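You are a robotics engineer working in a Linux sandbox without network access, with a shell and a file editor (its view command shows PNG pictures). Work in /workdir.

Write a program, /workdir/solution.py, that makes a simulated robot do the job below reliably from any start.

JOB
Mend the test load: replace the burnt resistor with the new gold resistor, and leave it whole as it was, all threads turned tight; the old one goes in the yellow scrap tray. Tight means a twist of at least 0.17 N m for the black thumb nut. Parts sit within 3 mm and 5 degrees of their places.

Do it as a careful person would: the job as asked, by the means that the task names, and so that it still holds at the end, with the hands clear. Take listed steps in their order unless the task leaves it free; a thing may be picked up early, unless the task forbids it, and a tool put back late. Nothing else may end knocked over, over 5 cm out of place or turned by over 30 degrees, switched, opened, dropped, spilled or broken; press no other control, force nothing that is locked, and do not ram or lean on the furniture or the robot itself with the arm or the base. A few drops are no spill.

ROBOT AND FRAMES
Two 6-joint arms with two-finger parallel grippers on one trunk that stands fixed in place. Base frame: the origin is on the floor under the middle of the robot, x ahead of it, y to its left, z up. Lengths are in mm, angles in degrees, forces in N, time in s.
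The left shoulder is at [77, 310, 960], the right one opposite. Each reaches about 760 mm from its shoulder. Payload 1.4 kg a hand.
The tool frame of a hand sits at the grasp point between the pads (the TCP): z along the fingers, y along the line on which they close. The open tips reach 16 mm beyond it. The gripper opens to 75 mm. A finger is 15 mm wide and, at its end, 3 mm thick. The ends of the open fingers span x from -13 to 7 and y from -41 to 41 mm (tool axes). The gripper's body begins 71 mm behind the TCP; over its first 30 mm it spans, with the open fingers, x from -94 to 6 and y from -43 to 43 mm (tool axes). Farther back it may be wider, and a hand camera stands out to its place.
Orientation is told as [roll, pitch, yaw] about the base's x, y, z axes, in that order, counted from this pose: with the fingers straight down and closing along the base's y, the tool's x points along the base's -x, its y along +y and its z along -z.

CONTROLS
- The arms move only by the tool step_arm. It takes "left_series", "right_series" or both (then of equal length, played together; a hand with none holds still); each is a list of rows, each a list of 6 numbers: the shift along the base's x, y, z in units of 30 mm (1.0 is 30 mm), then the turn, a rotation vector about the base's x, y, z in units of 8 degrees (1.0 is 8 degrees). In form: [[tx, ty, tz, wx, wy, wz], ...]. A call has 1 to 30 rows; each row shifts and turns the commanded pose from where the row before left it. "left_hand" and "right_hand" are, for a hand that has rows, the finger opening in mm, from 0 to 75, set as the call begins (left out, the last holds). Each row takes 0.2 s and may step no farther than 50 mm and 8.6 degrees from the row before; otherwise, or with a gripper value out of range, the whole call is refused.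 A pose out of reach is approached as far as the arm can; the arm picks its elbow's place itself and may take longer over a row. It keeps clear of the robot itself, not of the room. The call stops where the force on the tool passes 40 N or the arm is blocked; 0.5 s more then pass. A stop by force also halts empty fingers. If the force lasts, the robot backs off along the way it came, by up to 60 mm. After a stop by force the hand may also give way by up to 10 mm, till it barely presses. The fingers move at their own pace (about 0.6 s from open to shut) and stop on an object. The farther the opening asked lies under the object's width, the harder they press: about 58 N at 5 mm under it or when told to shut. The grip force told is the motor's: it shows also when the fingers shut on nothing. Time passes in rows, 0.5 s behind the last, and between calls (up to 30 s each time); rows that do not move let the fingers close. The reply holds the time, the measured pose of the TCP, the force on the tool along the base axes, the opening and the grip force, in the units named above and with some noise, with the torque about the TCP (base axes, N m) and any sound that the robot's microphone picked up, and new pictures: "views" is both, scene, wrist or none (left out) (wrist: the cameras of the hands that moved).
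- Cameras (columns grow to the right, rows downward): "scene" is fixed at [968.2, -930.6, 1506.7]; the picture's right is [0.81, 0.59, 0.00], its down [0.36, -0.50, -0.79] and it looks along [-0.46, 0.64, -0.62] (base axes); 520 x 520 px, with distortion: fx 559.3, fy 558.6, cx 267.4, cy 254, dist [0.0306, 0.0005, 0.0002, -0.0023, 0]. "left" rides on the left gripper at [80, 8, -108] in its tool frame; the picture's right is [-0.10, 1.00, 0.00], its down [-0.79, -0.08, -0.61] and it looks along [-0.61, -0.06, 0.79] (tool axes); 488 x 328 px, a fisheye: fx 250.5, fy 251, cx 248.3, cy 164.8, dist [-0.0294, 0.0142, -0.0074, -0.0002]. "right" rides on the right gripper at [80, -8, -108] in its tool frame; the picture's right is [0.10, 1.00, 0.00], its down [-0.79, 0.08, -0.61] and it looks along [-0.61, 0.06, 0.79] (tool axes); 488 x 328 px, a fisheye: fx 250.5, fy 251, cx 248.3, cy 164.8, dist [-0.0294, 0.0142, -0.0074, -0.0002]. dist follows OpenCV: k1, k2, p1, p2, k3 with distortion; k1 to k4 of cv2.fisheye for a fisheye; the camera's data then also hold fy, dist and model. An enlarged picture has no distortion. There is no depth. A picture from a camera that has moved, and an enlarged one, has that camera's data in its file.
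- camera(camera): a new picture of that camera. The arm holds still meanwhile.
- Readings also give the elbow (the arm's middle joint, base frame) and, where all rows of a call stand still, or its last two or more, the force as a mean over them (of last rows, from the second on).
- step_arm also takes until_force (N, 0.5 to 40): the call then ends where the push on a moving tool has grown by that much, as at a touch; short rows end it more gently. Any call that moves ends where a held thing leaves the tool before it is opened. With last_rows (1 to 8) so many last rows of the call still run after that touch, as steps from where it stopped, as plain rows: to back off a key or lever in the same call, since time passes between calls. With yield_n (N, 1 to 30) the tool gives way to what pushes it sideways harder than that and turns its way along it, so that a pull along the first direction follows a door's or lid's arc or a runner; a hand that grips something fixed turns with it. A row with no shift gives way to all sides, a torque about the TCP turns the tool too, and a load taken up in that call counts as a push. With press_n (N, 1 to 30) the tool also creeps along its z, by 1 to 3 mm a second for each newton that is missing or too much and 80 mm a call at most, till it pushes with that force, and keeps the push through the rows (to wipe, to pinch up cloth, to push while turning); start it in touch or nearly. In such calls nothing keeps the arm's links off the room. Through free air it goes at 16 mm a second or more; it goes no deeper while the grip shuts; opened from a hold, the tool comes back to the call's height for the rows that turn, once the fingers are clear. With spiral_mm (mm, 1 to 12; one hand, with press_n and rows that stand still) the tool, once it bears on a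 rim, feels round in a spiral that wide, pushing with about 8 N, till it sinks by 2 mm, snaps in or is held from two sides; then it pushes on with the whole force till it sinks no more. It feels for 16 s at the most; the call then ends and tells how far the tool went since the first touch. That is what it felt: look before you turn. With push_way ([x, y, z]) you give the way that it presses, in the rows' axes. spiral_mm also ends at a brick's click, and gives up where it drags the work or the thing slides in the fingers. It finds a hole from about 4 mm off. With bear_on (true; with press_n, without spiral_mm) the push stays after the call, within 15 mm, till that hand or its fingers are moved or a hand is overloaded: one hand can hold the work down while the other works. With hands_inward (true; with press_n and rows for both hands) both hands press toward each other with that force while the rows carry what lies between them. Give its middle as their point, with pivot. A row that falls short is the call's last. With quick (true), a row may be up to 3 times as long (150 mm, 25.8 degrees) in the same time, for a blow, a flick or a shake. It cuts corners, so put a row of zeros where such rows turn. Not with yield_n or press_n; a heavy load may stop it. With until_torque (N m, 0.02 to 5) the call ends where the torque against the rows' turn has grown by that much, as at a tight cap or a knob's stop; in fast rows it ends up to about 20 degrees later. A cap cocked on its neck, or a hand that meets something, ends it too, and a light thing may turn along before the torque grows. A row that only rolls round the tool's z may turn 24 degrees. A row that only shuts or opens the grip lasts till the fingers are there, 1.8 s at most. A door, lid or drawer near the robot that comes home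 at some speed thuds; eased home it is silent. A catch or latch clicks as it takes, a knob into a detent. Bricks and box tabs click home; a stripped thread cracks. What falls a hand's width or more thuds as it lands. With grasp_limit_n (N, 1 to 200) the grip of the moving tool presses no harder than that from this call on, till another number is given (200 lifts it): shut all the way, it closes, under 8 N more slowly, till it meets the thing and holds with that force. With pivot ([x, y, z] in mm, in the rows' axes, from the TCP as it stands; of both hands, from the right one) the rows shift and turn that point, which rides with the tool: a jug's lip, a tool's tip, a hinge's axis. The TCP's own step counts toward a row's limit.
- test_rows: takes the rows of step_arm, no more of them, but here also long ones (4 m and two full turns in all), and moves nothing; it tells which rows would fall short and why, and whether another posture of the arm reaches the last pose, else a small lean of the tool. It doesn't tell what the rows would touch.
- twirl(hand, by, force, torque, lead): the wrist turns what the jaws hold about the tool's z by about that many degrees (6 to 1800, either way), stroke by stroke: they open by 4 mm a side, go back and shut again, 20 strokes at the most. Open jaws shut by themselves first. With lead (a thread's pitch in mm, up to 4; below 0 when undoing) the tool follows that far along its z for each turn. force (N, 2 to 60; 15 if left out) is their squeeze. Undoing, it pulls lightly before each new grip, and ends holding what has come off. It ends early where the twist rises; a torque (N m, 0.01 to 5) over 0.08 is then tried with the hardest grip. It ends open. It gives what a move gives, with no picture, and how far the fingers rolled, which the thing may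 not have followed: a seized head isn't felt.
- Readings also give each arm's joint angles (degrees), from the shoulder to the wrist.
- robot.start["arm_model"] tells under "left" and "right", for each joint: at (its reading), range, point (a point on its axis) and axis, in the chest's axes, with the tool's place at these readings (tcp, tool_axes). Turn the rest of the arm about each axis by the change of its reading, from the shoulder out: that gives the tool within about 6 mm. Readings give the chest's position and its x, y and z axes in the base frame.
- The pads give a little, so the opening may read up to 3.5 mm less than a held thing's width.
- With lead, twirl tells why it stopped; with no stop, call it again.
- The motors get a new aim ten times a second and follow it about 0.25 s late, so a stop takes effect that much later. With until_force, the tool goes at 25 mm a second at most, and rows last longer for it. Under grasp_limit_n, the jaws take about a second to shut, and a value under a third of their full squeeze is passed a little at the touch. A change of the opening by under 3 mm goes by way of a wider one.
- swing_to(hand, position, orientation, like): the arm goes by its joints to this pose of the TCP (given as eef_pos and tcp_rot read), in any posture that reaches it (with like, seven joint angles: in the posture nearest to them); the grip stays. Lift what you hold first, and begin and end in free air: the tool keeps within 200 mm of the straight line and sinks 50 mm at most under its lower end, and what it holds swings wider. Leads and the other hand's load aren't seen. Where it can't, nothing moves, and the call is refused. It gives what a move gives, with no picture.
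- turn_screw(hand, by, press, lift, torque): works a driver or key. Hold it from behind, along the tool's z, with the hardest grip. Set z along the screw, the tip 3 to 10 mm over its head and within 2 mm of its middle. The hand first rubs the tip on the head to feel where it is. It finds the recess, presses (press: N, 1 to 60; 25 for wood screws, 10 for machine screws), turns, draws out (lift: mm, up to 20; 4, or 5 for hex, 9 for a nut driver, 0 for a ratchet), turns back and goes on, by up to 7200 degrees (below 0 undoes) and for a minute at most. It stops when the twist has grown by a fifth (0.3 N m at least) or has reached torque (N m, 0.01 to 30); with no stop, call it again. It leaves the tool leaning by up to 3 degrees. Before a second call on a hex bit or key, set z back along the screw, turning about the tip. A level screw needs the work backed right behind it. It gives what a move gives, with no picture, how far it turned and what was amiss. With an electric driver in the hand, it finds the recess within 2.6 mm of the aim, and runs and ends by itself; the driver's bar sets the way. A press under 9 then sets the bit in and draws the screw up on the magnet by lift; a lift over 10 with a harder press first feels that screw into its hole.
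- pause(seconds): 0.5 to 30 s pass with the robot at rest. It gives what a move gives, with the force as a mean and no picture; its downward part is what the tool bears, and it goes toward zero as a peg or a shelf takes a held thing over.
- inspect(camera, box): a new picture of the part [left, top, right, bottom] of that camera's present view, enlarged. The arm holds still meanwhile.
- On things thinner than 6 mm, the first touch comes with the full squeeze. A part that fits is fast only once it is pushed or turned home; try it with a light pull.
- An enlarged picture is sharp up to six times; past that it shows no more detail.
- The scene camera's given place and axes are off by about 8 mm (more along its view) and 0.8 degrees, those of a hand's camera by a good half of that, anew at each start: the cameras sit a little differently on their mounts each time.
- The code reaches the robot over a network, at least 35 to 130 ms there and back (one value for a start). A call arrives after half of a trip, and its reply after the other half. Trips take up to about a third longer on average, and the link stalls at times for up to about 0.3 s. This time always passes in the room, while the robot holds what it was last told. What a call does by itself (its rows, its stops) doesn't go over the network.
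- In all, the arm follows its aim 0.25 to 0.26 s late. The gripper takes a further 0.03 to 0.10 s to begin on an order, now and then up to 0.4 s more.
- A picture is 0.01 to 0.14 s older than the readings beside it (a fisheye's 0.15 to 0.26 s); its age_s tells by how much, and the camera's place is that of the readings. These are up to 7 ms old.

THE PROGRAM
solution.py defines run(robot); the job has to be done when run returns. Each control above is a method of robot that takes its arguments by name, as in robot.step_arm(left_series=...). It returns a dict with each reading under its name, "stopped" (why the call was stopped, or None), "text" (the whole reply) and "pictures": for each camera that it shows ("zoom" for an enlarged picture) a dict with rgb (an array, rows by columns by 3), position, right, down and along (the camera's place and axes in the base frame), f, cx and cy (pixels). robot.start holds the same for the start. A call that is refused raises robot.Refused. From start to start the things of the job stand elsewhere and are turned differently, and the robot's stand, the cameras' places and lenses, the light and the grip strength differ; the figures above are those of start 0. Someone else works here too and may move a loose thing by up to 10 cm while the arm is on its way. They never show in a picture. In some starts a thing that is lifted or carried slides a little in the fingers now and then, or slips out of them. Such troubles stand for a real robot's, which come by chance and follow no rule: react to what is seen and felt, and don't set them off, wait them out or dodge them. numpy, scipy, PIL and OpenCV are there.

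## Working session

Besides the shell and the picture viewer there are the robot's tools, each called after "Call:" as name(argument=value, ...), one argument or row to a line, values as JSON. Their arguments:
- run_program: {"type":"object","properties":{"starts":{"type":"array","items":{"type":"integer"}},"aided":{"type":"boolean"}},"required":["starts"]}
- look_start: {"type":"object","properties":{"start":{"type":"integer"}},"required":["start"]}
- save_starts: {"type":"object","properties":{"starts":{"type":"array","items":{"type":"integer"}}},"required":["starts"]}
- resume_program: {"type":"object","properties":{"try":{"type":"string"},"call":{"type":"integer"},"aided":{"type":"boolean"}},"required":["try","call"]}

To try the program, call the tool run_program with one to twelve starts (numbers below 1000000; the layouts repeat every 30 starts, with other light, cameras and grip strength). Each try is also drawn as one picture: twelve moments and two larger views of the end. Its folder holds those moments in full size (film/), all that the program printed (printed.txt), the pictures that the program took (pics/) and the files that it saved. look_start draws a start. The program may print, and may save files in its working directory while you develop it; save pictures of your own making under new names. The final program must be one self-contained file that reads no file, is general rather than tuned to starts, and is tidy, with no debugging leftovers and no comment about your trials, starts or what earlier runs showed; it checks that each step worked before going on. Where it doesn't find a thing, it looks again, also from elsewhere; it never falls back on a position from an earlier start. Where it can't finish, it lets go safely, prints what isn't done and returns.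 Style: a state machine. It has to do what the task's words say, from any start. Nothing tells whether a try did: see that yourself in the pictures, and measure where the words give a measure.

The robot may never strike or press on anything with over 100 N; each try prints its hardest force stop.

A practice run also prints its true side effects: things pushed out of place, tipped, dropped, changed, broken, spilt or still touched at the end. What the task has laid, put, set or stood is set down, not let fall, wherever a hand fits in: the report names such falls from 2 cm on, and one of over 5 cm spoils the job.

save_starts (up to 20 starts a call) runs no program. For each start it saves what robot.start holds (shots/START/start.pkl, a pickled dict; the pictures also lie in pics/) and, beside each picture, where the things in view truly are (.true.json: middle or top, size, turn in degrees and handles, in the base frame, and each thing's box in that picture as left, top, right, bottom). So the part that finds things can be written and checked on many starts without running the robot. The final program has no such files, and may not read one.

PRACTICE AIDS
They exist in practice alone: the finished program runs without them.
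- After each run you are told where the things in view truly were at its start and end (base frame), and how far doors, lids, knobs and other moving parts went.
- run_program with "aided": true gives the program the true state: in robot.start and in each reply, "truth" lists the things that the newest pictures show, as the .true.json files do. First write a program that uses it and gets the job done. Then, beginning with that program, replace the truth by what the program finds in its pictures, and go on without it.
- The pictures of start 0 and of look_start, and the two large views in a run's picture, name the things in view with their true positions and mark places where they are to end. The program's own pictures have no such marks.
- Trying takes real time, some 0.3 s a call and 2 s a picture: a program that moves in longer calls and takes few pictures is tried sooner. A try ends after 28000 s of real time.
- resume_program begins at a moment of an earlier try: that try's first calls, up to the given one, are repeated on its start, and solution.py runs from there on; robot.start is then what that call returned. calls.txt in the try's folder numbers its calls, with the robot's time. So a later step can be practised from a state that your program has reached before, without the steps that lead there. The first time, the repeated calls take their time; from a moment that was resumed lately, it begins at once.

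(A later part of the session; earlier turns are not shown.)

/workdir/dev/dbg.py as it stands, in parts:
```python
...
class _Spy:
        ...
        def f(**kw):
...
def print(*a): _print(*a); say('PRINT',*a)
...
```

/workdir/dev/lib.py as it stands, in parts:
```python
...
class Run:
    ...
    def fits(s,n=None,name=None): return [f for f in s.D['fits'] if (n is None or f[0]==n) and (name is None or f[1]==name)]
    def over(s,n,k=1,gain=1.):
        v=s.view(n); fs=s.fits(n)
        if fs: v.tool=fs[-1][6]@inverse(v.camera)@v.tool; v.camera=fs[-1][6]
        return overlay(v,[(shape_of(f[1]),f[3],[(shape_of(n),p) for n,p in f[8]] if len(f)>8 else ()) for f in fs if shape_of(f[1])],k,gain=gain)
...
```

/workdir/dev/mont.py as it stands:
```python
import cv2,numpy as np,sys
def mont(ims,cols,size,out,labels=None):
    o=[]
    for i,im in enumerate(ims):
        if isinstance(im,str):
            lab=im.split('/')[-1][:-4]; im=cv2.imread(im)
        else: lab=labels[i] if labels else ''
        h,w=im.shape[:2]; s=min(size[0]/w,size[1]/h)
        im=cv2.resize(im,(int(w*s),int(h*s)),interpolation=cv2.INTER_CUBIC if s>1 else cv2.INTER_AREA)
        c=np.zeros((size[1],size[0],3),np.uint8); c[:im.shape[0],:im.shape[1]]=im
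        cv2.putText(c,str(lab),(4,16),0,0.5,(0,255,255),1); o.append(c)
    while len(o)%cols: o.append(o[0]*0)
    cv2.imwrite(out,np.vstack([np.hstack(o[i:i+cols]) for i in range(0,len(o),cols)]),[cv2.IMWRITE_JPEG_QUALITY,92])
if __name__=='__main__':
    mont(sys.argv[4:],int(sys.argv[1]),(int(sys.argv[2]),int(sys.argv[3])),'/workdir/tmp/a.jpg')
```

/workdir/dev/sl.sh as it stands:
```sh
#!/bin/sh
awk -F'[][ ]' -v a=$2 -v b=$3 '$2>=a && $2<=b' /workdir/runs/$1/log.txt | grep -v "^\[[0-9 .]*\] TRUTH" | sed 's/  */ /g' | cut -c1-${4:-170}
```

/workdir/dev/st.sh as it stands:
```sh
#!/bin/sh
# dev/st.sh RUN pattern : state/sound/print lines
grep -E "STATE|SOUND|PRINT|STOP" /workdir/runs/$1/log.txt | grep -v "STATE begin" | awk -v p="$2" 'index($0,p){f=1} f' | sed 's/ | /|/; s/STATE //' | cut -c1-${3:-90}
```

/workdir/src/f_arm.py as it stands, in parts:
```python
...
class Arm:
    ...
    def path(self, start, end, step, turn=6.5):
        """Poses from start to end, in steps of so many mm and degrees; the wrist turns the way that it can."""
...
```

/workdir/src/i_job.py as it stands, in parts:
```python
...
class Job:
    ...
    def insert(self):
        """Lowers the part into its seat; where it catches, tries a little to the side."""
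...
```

```bash
cd /workdir; python - <<'E'
import sys; sys.path.insert(0,'dev')
from lib import *
R=Run('014_start24'); print([t for t in R.views[362]['truth'] if 'resis' in t['name']][:4])
R2=Run('014_start25')
ims=[R.over(362,gain=1.3),R.over(350,gain=1.3)]
n=[f[0] for f in R2.fits(name='RESISTOR') if f[0]<400][-1]; ims.append(R2.over(n,gain=1.3))
R3=Run('014_start4'); n=[f[0] for f in R3.fits(name='RESISTOR') if f[0]<391][-1]; ims.append(R3.over(n,gain=1.3))
mont(ims,2,(700,560),'tmp/a.jpg',['24a','24b','25','4'])
E
dev/sl.sh 014_start29 349 358 130;  dev/st.sh 014_start7 "fit the new" 60 | tail -32 | tr '\n' ';' | sed 's/fit the new resistor//g'
```

```text
[{'name': 'gold resistor', 'centre': [460.0, 41.0, 826.0], 'size': [18.0, 56.0, 20.0], 'yaw': -90.0, 'tilt': 0, 'foot_top_z': [816.0, 836.0]}, {'name': 'gold resistor', 'centre': [459.0, 0.0, 835.0], 'size': [18.0, 56.0, 20.0], 'yaw': -89.0, 'tilt': 1, 'foot_top_z': [824.0, 845.0]}, {'name': 'gold resistor', 'centre': [460.0, -43.0, 826.0], 'size': [18.0, 56.0, 20.0], 'yaw': -90.0, 'tilt': 0, 'foot_top_z': [816.0, 836.0]}, {'name': 'burnt resistor', 'centre': [469.0, -180.0, 822.0], 'size': [18.0, 56.0, 20.0], 'yaw': -135.0, 'tilt': 0, 'foot_top_z': [812.0, 832.0]}]
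[349 558.5] press_home.feel at [-0.4 0.4 29.6] [-1. 22. -0.] err [-0.3 -0.4 6.2 0.1 -0. -0.4] F [-2.4 1. 23.5] M [0.03 0.17 0.09] 
[350 559.4] SOUND snap | ['heard: snap']
[350 559.4] press_home.feel at [-0.4 0.8 28.7] [-1. 22. -0.] err [-0.3 -0.1 6.7 0.2 0.1 -0.2] F [-4.9 2. 25.3] M [0.02 0.3 0.11] w
[350 559.4] STATE let_go | fit the new resistor tries 0.5
[351 560.4] SOUND pop | ['heard: pop']
[351 560.4] let_go.relax at [ 0.2 0.6 31.2] [-1. 22. -0.] err [ 0.6 -0.2 2.4 -0.2 -0.2 -0.1] F [-3.3 2.1 2.3] M [-0.03 -0.02 -0.01
[352 562.4] let_go.open at [ 0.4 0.8 31.5] [-1. 22. -0.] err [ 0.8 0. 2.7 -0.2 -0.3 -0.1] F [ 0. -0.3 0.4] M [0. 0.02 0. ] w 32.6 
[353 563.9] let_go.go at [ 2.5 0.4 63.6] [-1. 22. -0.] err [ 2. -0.3 2.1 0. -0.1 -0.1] F [-0.3 -0.2 -2.8] M [-0.03 -0.06 0.02] w 3
[353 563.9] STATE begin | fit the new resistor tries 0.5
[353 563.9] STATE put_in | fit the new resistor tries 0.75
[354 566.5] travel.go at [-47.8 22.6 109.9] [-26. 8. -0.] err [ 1.3 -1.4 2.8 -0.3 -0.3 -0.2] F [ 2.6 -1.4 0.3] M [ 0.06 -0.01 0.03
[355 566.5] fit case12 [ 0.11 -0.13 0.47] [-0.14 0.17 0.03] d [ 0.11 -0.13 0.47] sup 0.97 416
[356 566.5] fit BLOCK [ 1.54 0.17 15.02] [ 0.05 0.46 -0.52] d [ 1.04 -0.18 -2.04] sup 0.93 54
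[356 566.5] fit RESISTOR [ 0.81 -0.17 15.42] [-0.5 0.65 -0.62] d [-0.72 -0.34 0.4 ] sup 0.74 97
[356 566.5] STATE approach | fit the new resistor tries 0.75
[357 569.7] travel.go at [ 0.4 -0.5 82.4] [-0. 22. 0.] err [ 0.4 -0.5 0.3 0. -0.2 -0.2] F [0. 0.2 2.7] M [ 0.01 0.03 -0.03] w 32.6
[358 569.7] fit case12 [ 0.4 -0.78 -0.17] [ 0.05 -0.3 -0.09] d [ 0.4 -0.78 -0.17] sup 0.95 498
[526 742.0] SOUND pop|['heard: pop'];[528 744.8] put_in| tries 5.5;[531 748.0] approach| tries 5.5;[536 755.1] grasp| tries 5.5;[543 766.3] lift| tries 5.5;[551 773.3] carry| tries 5.5;[553 775.0] insert| tries 5.5;[566 785.2] press_home| tries 5.5;[571 790.2] PRINT Could not : the resist;[571 790.2] recover| tries 6.5;[576 795.1] carry| tries 6.5;[578 796.8] insert| tries 6.5;[595 813.6] press_home| tries 6.5;[598 816.6] SOUND snap|['heard: snap'];[598 816.6] let_go| tries 6.5;[599 817.6] SOUND pop|['heard: pop'];[601 820.4] put_in| tries 6.75;[605 823.4] approach| tries 6.75;[610 830.7] grasp| tries 6.75;[616 839.8] SOUND snap|['heard: snap'];[616 839.8] lift| tries 6.75;[617 840.8] SOUND pop|['heard: pop'];[620 844.2] carry| tries 6.75;[622 845.8] insert| tries 6.75;[634 854.9] SOUND snap|['heard: snap'];[636 857.1] press_home| tries 6.75;[636 857.1] let_go| tries 6.75;[639 861.0] put_in| tries 7.0;[644 867.5] plan_hold| tries 7.0;[644 867.5] PRINT Could not : there is n;[644 867.5] give_up| tries 8.0;[647 872.1] PRINT Not done: ; fit the he;
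```

View /workdir/tmp/a.jpg

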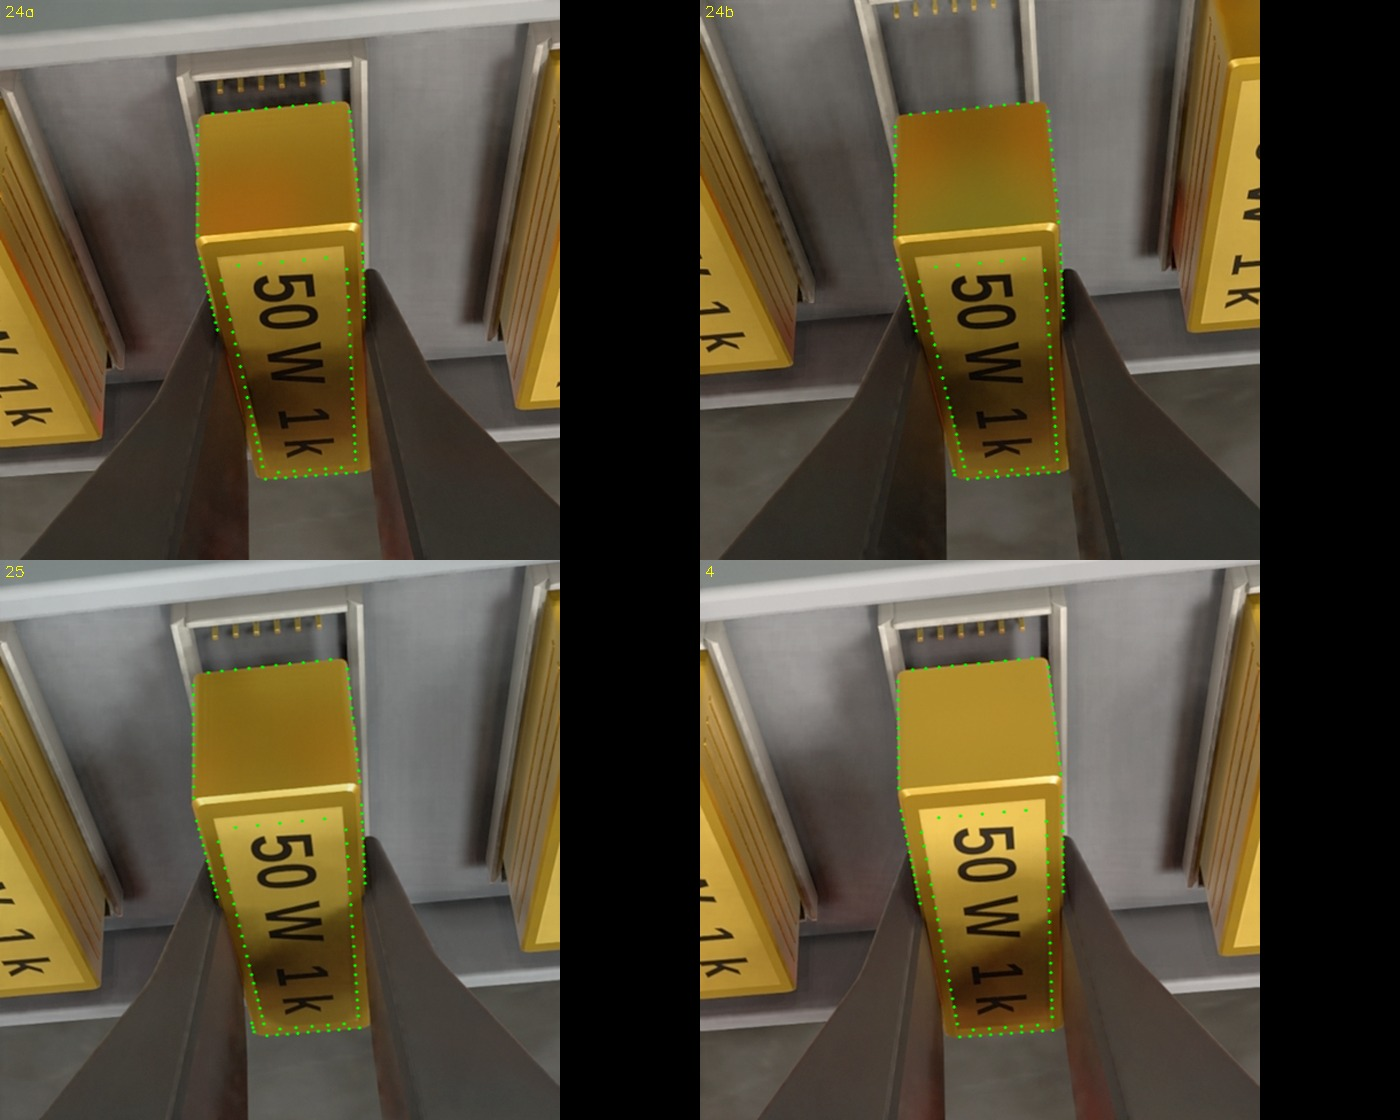

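```bash
cd /workdir; ls; wc -l src/*
```

```text
dev
old
pics
runs
shots
solution.py
src
start0
tab.py
tmp
   88 src/a_geom.py
  128 src/b_shapes.py
   53 src/c_parts.py
  163 src/d_view.py
  146 src/e_chain.py
  178 src/f_arm.py
  404 src/g_bench.py
   85 src/h_swing.py
  442 src/i_job.py
 1687 total
```

```bash
cd /workdir; cat src/i_job.py
```

```text
# ------------------------------------------------------------------ the job

Step = namedtuple("Step", "words state part", defaults=[None])

CASE_LOOKOUTS = ((330, 130), (330, -20), (420, 60), (260, 250), (260, -100))    # in the base frame
NUDGES = ((0, 0), (1.2, 0), (-1.2, 0), (0, 1), (0, -1), (2.4, 0), (-2.4, 0))
LIGHT_GRIP, FIRM_GRIP, HARD_GRIP = 14, 40, 60
TIGHT = 0.17
TRIES = 7


class Job:
    """The state machine. Each state is a method that returns the next; each step of the agenda names its first."""

    def __init__(self, robot):
        self.robot, self.arm = robot, Arm(robot, "left")
        self.bench = bench = Bench(self.arm)
        self.agenda = [Step("move the right hand out of the way", self.make_room),
                       Step("find the case", self.find_case),
                       Step("calibrate hand and camera", self.calibrate),
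                       Step("find the scrap tray and the new resistor", self.survey),
                       *(Step(f"take off the {part.name}", self.take_out, part) for part in (*bench.nuts, bench.cover)),
                       Step("find the burnt resistor", self.find_burnt),
                       Step("take out the heat sink", self.take_out, bench.sink),
                       Step("read the labels", self.read_labels),
                       Step("put the burnt resistor in the scrap tray", self.scrap, bench.burnt),
                       *(Step(f"fit the {part.name}", self.put_in, part)
                         for part in (bench.spare, bench.sink, bench.cover, *bench.nuts)),
                       Step("take the hand clear", self.withdraw)]
        self.tries = 0
        self.goals = self.goal = self.way = self.swing = None

    @property
    def part(self):
        return self.agenda[0].part

    @property
    def hover(self):
        """The height over their hold at which the fingers are clear of the part."""
        return self.part.shape.corners[:, 2].max() - self.way.grip.tips + 6

    def run(self):
        state = self.begin
        while state:
            try:
                state = state()
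            except (Setback, self.robot.Refused) as setback:
                print(f"Could not {self.agenda[0].words}: {setback}")
                self.tries += 1
                state = self.recover if self.tries <= TRIES else self.give_up

    def begin(self):
        """Starts the present step, or starts it anew."""
        self.tries += 1 / 4
        return self.agenda[0].state if self.tries <= TRIES else self.give_up

    def finish(self):
        del self.agenda[0]
        self.tries = 0
        return self.begin if self.agenda else None

    # ---- getting ready

    def make_room(self):
        right = Arm(self.robot, "right")
        if right.point[1] > -200:
            right.go(pose([230, -300, right.tool[2, 3]], FINGERS_DOWN))
        return self.finish

    def find_case(self):
        """Finds the red cover and sets the work frame by it."""
        arm, calibration = self.arm, self.arm.calibration
        height = apply(self.arm.chain.tool, GRIP_POINT)[2]
        spots = [np.array([x, y, height]) for x, y in CASE_LOOKOUTS]
        for _ in range(2 * len(spots)):
            if not spots:
                break
            spot = spots.pop(0)
            arm.go(arm.over(spot, -arm.bearing(spot)), opening=0)
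            view = arm.look()
            red = is_red(*cv2.GaussianBlur(view.image, (0, 0), .8).transpose(2, 0, 1)[:3])
            for patch in patches(cv2.morphologyEx(red.astype(np.uint8), cv2.MORPH_CLOSE, None))[:1]:
                middle, size, yaw = outline_of(view.on_plane(patch[:, ::-1], view.eye[2] - 300), COVER)
                scale = np.ptp(COVER.corners[:, 1]) / max(size[1], 1)
                guess = flat(*(view.eye + (np.r_[middle, view.eye[2] - 300] - view.eye) * scale), yaw)
                fit = view.fit(COVER, guess, [20, 20, 30, 6, 6, 6], reach=12)
                fit = view.fit(COVER, fit.pose, [20, 20, 30, 6, 6, 6], search=10, reach=3)
                if fit.support > .75 and fit.count > 220:
                    calibration.origin = inverse(flat(*(fit.pose[:3, 3] - COVER_SEAT * UP), heading(fit.pose)))
                    calibration.learn(calibration.place(view), fit._replace(pose=calibration.origin @ fit.pose),
                                      self.bench.cover.seat)
                    return self.finish
                if len(patch) > 400 and .5 < scale < 2 and length(guess[:2, 3] - [70, 0] - spot[:2]) > 60:
                    spots.insert(0, np.r_[guess[:2, 3] - [70, 0], height])
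        raise Setback("no red cover is to be seen")

    def calibrate(self):
        """Looks at the case from several sides, and at the fingertips against the bare board."""
        arm, calibration = self.arm, self.arm.calibration
        for point, turn in (((-20, 40, 170), 15), ((-10, 60, 135), -45), ((-30, -20, 135), 40)):
            arm.go(arm.over(np.array(point, float), turn), opening=60)
            self.bench.sight_case(16)
        tips = fingertip_shape(60)
        for point in ((-50, 160, 70), (-50, 200, 70), (-10, 150, 70), (-10, 200, 70)):
            arm.go(raised(arm.tool, max(120 - arm.point[2], 0)), *(raised(arm.over(np.array(point, float)), h) for h in (50, 0)))
            view = arm.look_at(apply(arm.tool, tips.corners), 20)
            view.camera, view.tool, view.hand = calibration.nominal_mount, np.eye(4), Shape([])
            fit = best(view.fit(tips, pose(depth * unit(GRIP_POINT - view.eye)), [8, 8, 8, .4, .4, .4], search=14)
                       for depth in range(-18, 19, 6))
            if fit.support > .7:
                calibration.camera_shift = GRIP_POINT - apply(fit.pose, GRIP_POINT)
                calibration.update()
                arm.go(raised(arm.tool, 60), arm.over(np.array([-40.0, 40, 135])))
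                self.bench.sight_case(12)
                return self.finish
        raise Setback("the fingertips do not show clearly")

    def survey(self):
        for part, lookout in ((self.bench.tray, (-20, -130)), (self.bench.spare, (-40, 120))):
            self.bench.find(part, lookout)
        return self.finish

    def find_burnt(self):
        self.bench.look_down_on((-10, 0), 130, square=True)
        self.bench.read_sockets()
        return self.finish

    def read_labels(self):
        self.bench.look_down_on((10, 0), 110, square=True)
        self.bench.read_label()
        return self.finish

    # ---- what is to be done with a part

    def take_out(self):
        part, bench = self.part, self.bench
        bench.locate(part)
        if bench.is_aside(part):
            return self.finish
        self.goals = bench.parking(part)
        return self.unscrew if part.shape is NUT and part.seated else self.plan_hold

    def scrap(self):
        part, bench = self.part, self.bench
        bench.locate(part)
        if not part.seated:
            bench.locate(bench.tray)
            if bench.is_in_tray(part):
                return self.finish
        self.goals = bench.tray_places()
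        return self.plan_hold

    def put_in(self):
        part, bench = self.part, self.bench
        bench.locate(part)
        if part.seated and (part is not bench.spare or self.arm.sounds[-1:] == ["snap"]):
            return self.run_down if part.shape is NUT else self.finish
        turns = range(0, 360, 15) if part.shape is NUT else [0]
        self.goals = [Goal(0, part.seat @ flat(0, 0, 0, turn)) for turn in turns]
        leans = [Swing(bench, part).lean] if part.shape is NUT else [lean for lean in LEANS if lean > 0]
        ways = [way for way in bench.ways_to_hold(part, leans) if way.grip.width == part.grips[0].width]
        self.way, _ = bench.choose(part, ways, self.goals)
        if self.way:
            return self.approach
        self.goals = bench.parking(part)
        return self.plan_hold

    # ---- picking and placing

    def plan_hold(self):
        self.way, _ = self.bench.choose(self.part, self.bench.ways_to_hold(self.part), self.goals)
        if not self.way:
            raise Setback(f"there is no way to take hold of the {self.part.name}")
        return self.approach

    def approach(self):
        """Brings the open fingers over the part, and looks whether it still lies as planned."""
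        part, bench = self.part, self.bench
        planned = part.place
        for height in (50, self.hover):
            tool = raised(part.place @ inverse(self.way.hold), height)
            if height == 50:
                bench.travel(tool, self.way.grip.opening)
            else:
                self.arm.go(raised(tool, 6), step=12)
                self.arm.settle(tool, 3)
            if part.seated:
                bench.sight_case()
            else:
                bench.see(part, 8)
            if part.shape is NUT:
                part.place = pose(part.place[:3, 3], planned[:3, :3]) if tilt(part.place) < 1 else part.place
            if max(misfit(part.shape, planned, part.place)) > 10:
                return self.begin
        return self.grasp

    def grasp(self):
        part, arm = self.part, self.arm
        arm.settle(raised(part.place @ inverse(self.way.hold), self.hover))
        if not arm.feel(-self.hover, 7, 3):
            raise Setback("the fingers met something")
        arm.shut(FIRM_GRIP)
        part.hold = inverse(arm.tool) @ part.place
        self.check_hold()
        return self.lift

    def lift(self):
        """Draws the part straight up, without forcing it."""
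        part, arm = self.part, self.arm
        height, snapped = part.entry * part.seated + 8, part.seated and part.shape in (RESISTOR, BURNT)
        if not (self.comes_free(height, 12) if snapped else arm.feel(height, 4, 7)):
            raise Setback(f"the {part.name} does not come up")
        part.seated = False
        arm.go(raised(arm.tool, 12), step=6)
        return self.carry

    def comes_free(self, height, give):
        """Draws the held part up, and looks whether it has left the case behind."""
        before = self.bench.height_over_case()
        self.arm.feel(height, 3, give)
        return self.bench.height_over_case() - before > 2.2

    def check_hold(self):
        if abs(self.arm.width - self.way.grip.width) > 4:
            raise Setback(f"the fingers do not hold the {self.part.name}")

    def carry(self):
        part, bench = self.part, self.bench
        self.check_hold()
        if part is bench.burnt:
            bench.locate(bench.tray)
            self.goals = bench.tray_places()
        else:
            with suppress(Setback):
                bench.see(part)
        ways = [self.way._replace(hold=part.hold)]
        _, self.goal = bench.choose(part, ways, self.goals)
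        if self.goal is None:
            _, self.goal = bench.choose(part, ways, bench.parking(part))
        if self.goal is None:
            raise Setback(f"there is no place to put the {part.name}")
        to_seat = part.seat is not None and length((self.goal - part.seat)[:3, 3]) < 1
        if to_seat and part.shape is NUT:
            return self.start_thread
        bench.travel(raised(self.goal, part.entry + 20 if to_seat else 30) @ inverse(part.hold))
        self.check_hold()
        return self.insert if to_seat else self.set_down

    def set_down(self):
        """Lowers the part till it rests."""
        part, bench, arm = self.part, self.bench, self.arm
        if part is bench.burnt:
            before = bench.tray.place
            bench.see(bench.tray, 8)
            self.goal = bench.tray.place @ inverse(before) @ self.goal
        else:
            with suppress(Setback):
                bench.see(part)
        tool = self.goal @ inverse(part.hold)
        arm.go(raised(tool, 25), step=8)
        if not arm.feel(tool[2, 3] + 7 - arm.tool[2, 3], 9, 4.5):
            raise Setback("something lies in the way")
        if arm.feel(-21, 2.5, 2.5):
            raise Setback("there is no ground under the part")
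        return self.let_go

    def align(self, target):
        """Brings the held part to a pose over the case, looking at both."""
        part, bench = self.part, self.bench
        for attempt in range(7):
            self.check_hold()
            bench.sight_case()
            bench.see(part)
            if part.shape is NUT:
                target = pose(target[:3, 3], rot([0, 0, heading(part.place)]))
            sideways, upward = misfit(part.shape, part.place, target)
            if attempt and sideways < .65 + .15 * attempt and upward < 2.5:
                return
            self.arm.settle(raised(target, 2 * (upward > 8)) @ inverse(part.hold), .55)
        raise Setback(f"the {part.name} does not come into line")

    def insert(self):
        """Lowers the part into its seat; where it catches, tries a little to the side."""
        part, arm = self.part, self.arm
        for nudge in NUDGES:
            self.align(pose([*nudge, part.entry + 4]) @ self.goal)
            above = arm.tool
            arm.feel(-part.entry - 20, 2.5, 3)
            if self.bench.where(part)[2, 3] - self.goal[2, 3] < 2.5:
                return self.press_home if part is self.bench.spare else self.let_go
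            arm.relax()
            arm.feel(above[2, 3] - arm.tool[2, 3], 4, 7)
        raise Setback(f"the {part.name} does not go in")

    def press_home(self):
        """Presses the resistor down till its socket is heard to snap."""
        for _ in range(5):
            if self.arm.sounds[-1:] == ["snap"]:
                return self.let_go
            self.arm.feel(-1.4, 2, 2)
        raise Setback("the resistor does not snap in")

    def let_go(self):
        part, arm = self.part, self.arm
        arm.relax()
        part.place, part.hold = self.bench.where(part), None
        arm.open(self.way.grip.opening)
        arm.go(raised(arm.tool, 30), step=10)
        return self.begin

    # ---- the nuts

    def unscrew(self):
        """Turns the nut, stroke by stroke, till it lifts off."""
        nut, arm = self.part, self.arm
        swing = Swing(self.bench, nut)
        ends = swing.low, swing.high
        swing.measure(*ends, nut.place[2, 3] - NUT_SEAT + 6, swing.grip.opening)
        rise = swing.rise_seen()
        rise *= rise > 1.5
        arm.go(swing.at(swing.low, rise), step=4)
        strokes = swing.strokes(THREAD_LENGTH - rise + .15)
        for count in range(1, strokes + swing.strokes(1.5)):
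            rise = swing.stroke(*ends, rise, HARD_GRIP if count == 1 else LIGHT_GRIP)
            if count >= strokes:
                hold = inverse(arm.tool) @ nut.place
                arm.shut(FIRM_GRIP)
                if self.comes_free(8, 4):
                    self.way, nut.hold, nut.seated = Way(0, swing.grip, hold), hold, False
                    arm.go(raised(arm.tool, 12), step=6)
                    return self.carry
                arm.go(swing.at(swing.high, rise), step=3)
            swing.back(*ends, rise)
            if count % 4 == 1:
                swing.sight(swing.low)
                arm.play([swing.at(swing.low, rise)])
        raise Setback("the nut does not come off")

    def start_thread(self):
        """Sets the nut on its stud, gives it a first turn and tries it with a light pull."""
        nut, arm, bench = self.part, self.arm, self.bench
        swing = Swing(bench, nut, [round(hand_angles(inverse(nut.hold))[1])])
        if swing.span < LEAST_SWING:
            self.goals = bench.parking(nut)
            return self.carry
        top = THREAD_LENGTH + 6
        bench.travel(swing.at(swing.high, top + 14))
        bench.sight_stud(nut)
        swing.measure(swing.high, swing.low, top + 5)
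        for nudge in NUDGES:
            self.align(pose([*nudge, top]) @ nut.seat)
            swing.sight(swing.high)
            swing.hand = inverse(flat(*(nut.seat[:3, 3] + top * UP), swing.high)) @ raised(arm.tool, top + NUT_SEAT - nut.place[2, 3])
            arm.feel(-top, 1.5, 2)
            rise = THREAD_LENGTH - 2
            arm.play(swing.arc(swing.high, swing.low, (rise, rise - .5), 8))
            arm.relax()
            turned = arm.tool
            if not self.comes_free(8, 4):
                arm.go(turned, step=3)
                return self.let_go
            arm.go(swing.at(swing.low, top + 2), swing.at(swing.high, top + 2))
        raise Setback("the thread does not take")

    def run_down(self):
        """Turns the nut down with a grip so light that it slips when the nut is seated."""
        nut, arm = self.part, self.arm
        self.swing = swing = Swing(self.bench, nut)
        ends = swing.high, swing.low
        swing.measure(*ends, nut.place[2, 3] - NUT_SEAT + 6, swing.grip.opening)
        rise = swing.rise_seen()
        for count in range(swing.strokes(rise)):
            if count % 4 == 0:
                swing.sight(swing.high)
                arm.go(swing.at(swing.high, rise), step=4)
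            rise = swing.stroke(*ends, rise, LIGHT_GRIP)
            swing.back(*ends, rise)
        if swing.rise_seen() > 1.8:
            raise Setback("the nut does not go down")
        return self.tighten

    def tighten(self):
        """Turns the nut on in small steps till the twist, less the joints' friction, is twice well over what is asked."""
        arm, swing = self.arm, self.swing
        yaws, friction, tight = np.arange(swing.high, swing.low, -6), [], 0
        for _ in range(swing.strokes(3)):
            swing.sight(swing.high)
            arm.play([swing.at(yaws[0], 0), swing.at(yaws[1], 0)])
            friction.append(max(swing.twist(), .05))
            arm.shut(HARD_GRIP)
            for yaw in yaws[2:]:
                arm.play([swing.at(yaw, 0)])
                tight += swing.twist() - np.mean(friction) > 1.6 * TIGHT
                if tight == 2:
                    arm.relax()
                    arm.open(swing.grip.opening)
                    arm.go(raised(arm.tool, 40), step=10)
                    return self.finish
            swing.back(swing.high, swing.low, 0)
        raise Setback("the nut does not get tight")

    # ---- ends and setbacks

    def withdraw(self):
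        self.bench.look_down_on((-20, 0), 190)
        print("The test load is mended.")
        return self.finish

    def recover(self):
        """Goes on with a part that is still held and free; else lets go, backs off and starts the step anew."""
        part, arm = self.part, self.arm
        arm.relax()
        if part and part.hold is not None:
            on_stud = part.shape is NUT and length((self.bench.where(part) - part.seat)[:3, 3]) < part.entry + 1
            if abs(arm.width - self.way.grip.width) <= 4 and not on_stud and arm.feel(part.entry + 8, 4, 7):
                part.seated = False
                return self.carry
            arm.relax()
            part.place, part.hold = self.bench.where(part), None
        if arm.squeeze > 3:
            arm.open(min(arm.width + 14, 75))
        arm.go(raised(arm.tool, np.clip(130 - arm.point[2], 0, 50)), step=10)
        return self.begin

    def give_up(self):
        """Sets down what is held, takes the hand clear and tells what is left undone."""
        part, arm = self.part, self.arm
        if part and part.hold is not None:
            with suppress(Setback, self.robot.Refused):
                _, goal = self.bench.choose(part, [self.way._replace(hold=part.hold)], self.bench.parking(part))
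                if goal is not None:
                    self.bench.travel(raised(goal, 15) @ inverse(part.hold))
            with suppress(Setback, self.robot.Refused):
                arm.feel(-arm.point[2], 3, 3)
        for move in (arm.relax, lambda: arm.open(min(arm.width + 14, 75)), lambda: arm.go(raised(arm.tool, 60), step=10)):
            with suppress(Setback, self.robot.Refused):
                move()
        print("Not done: " + "; ".join(step.words for step in self.agenda))


def run(robot):
    Job(robot).run()
```

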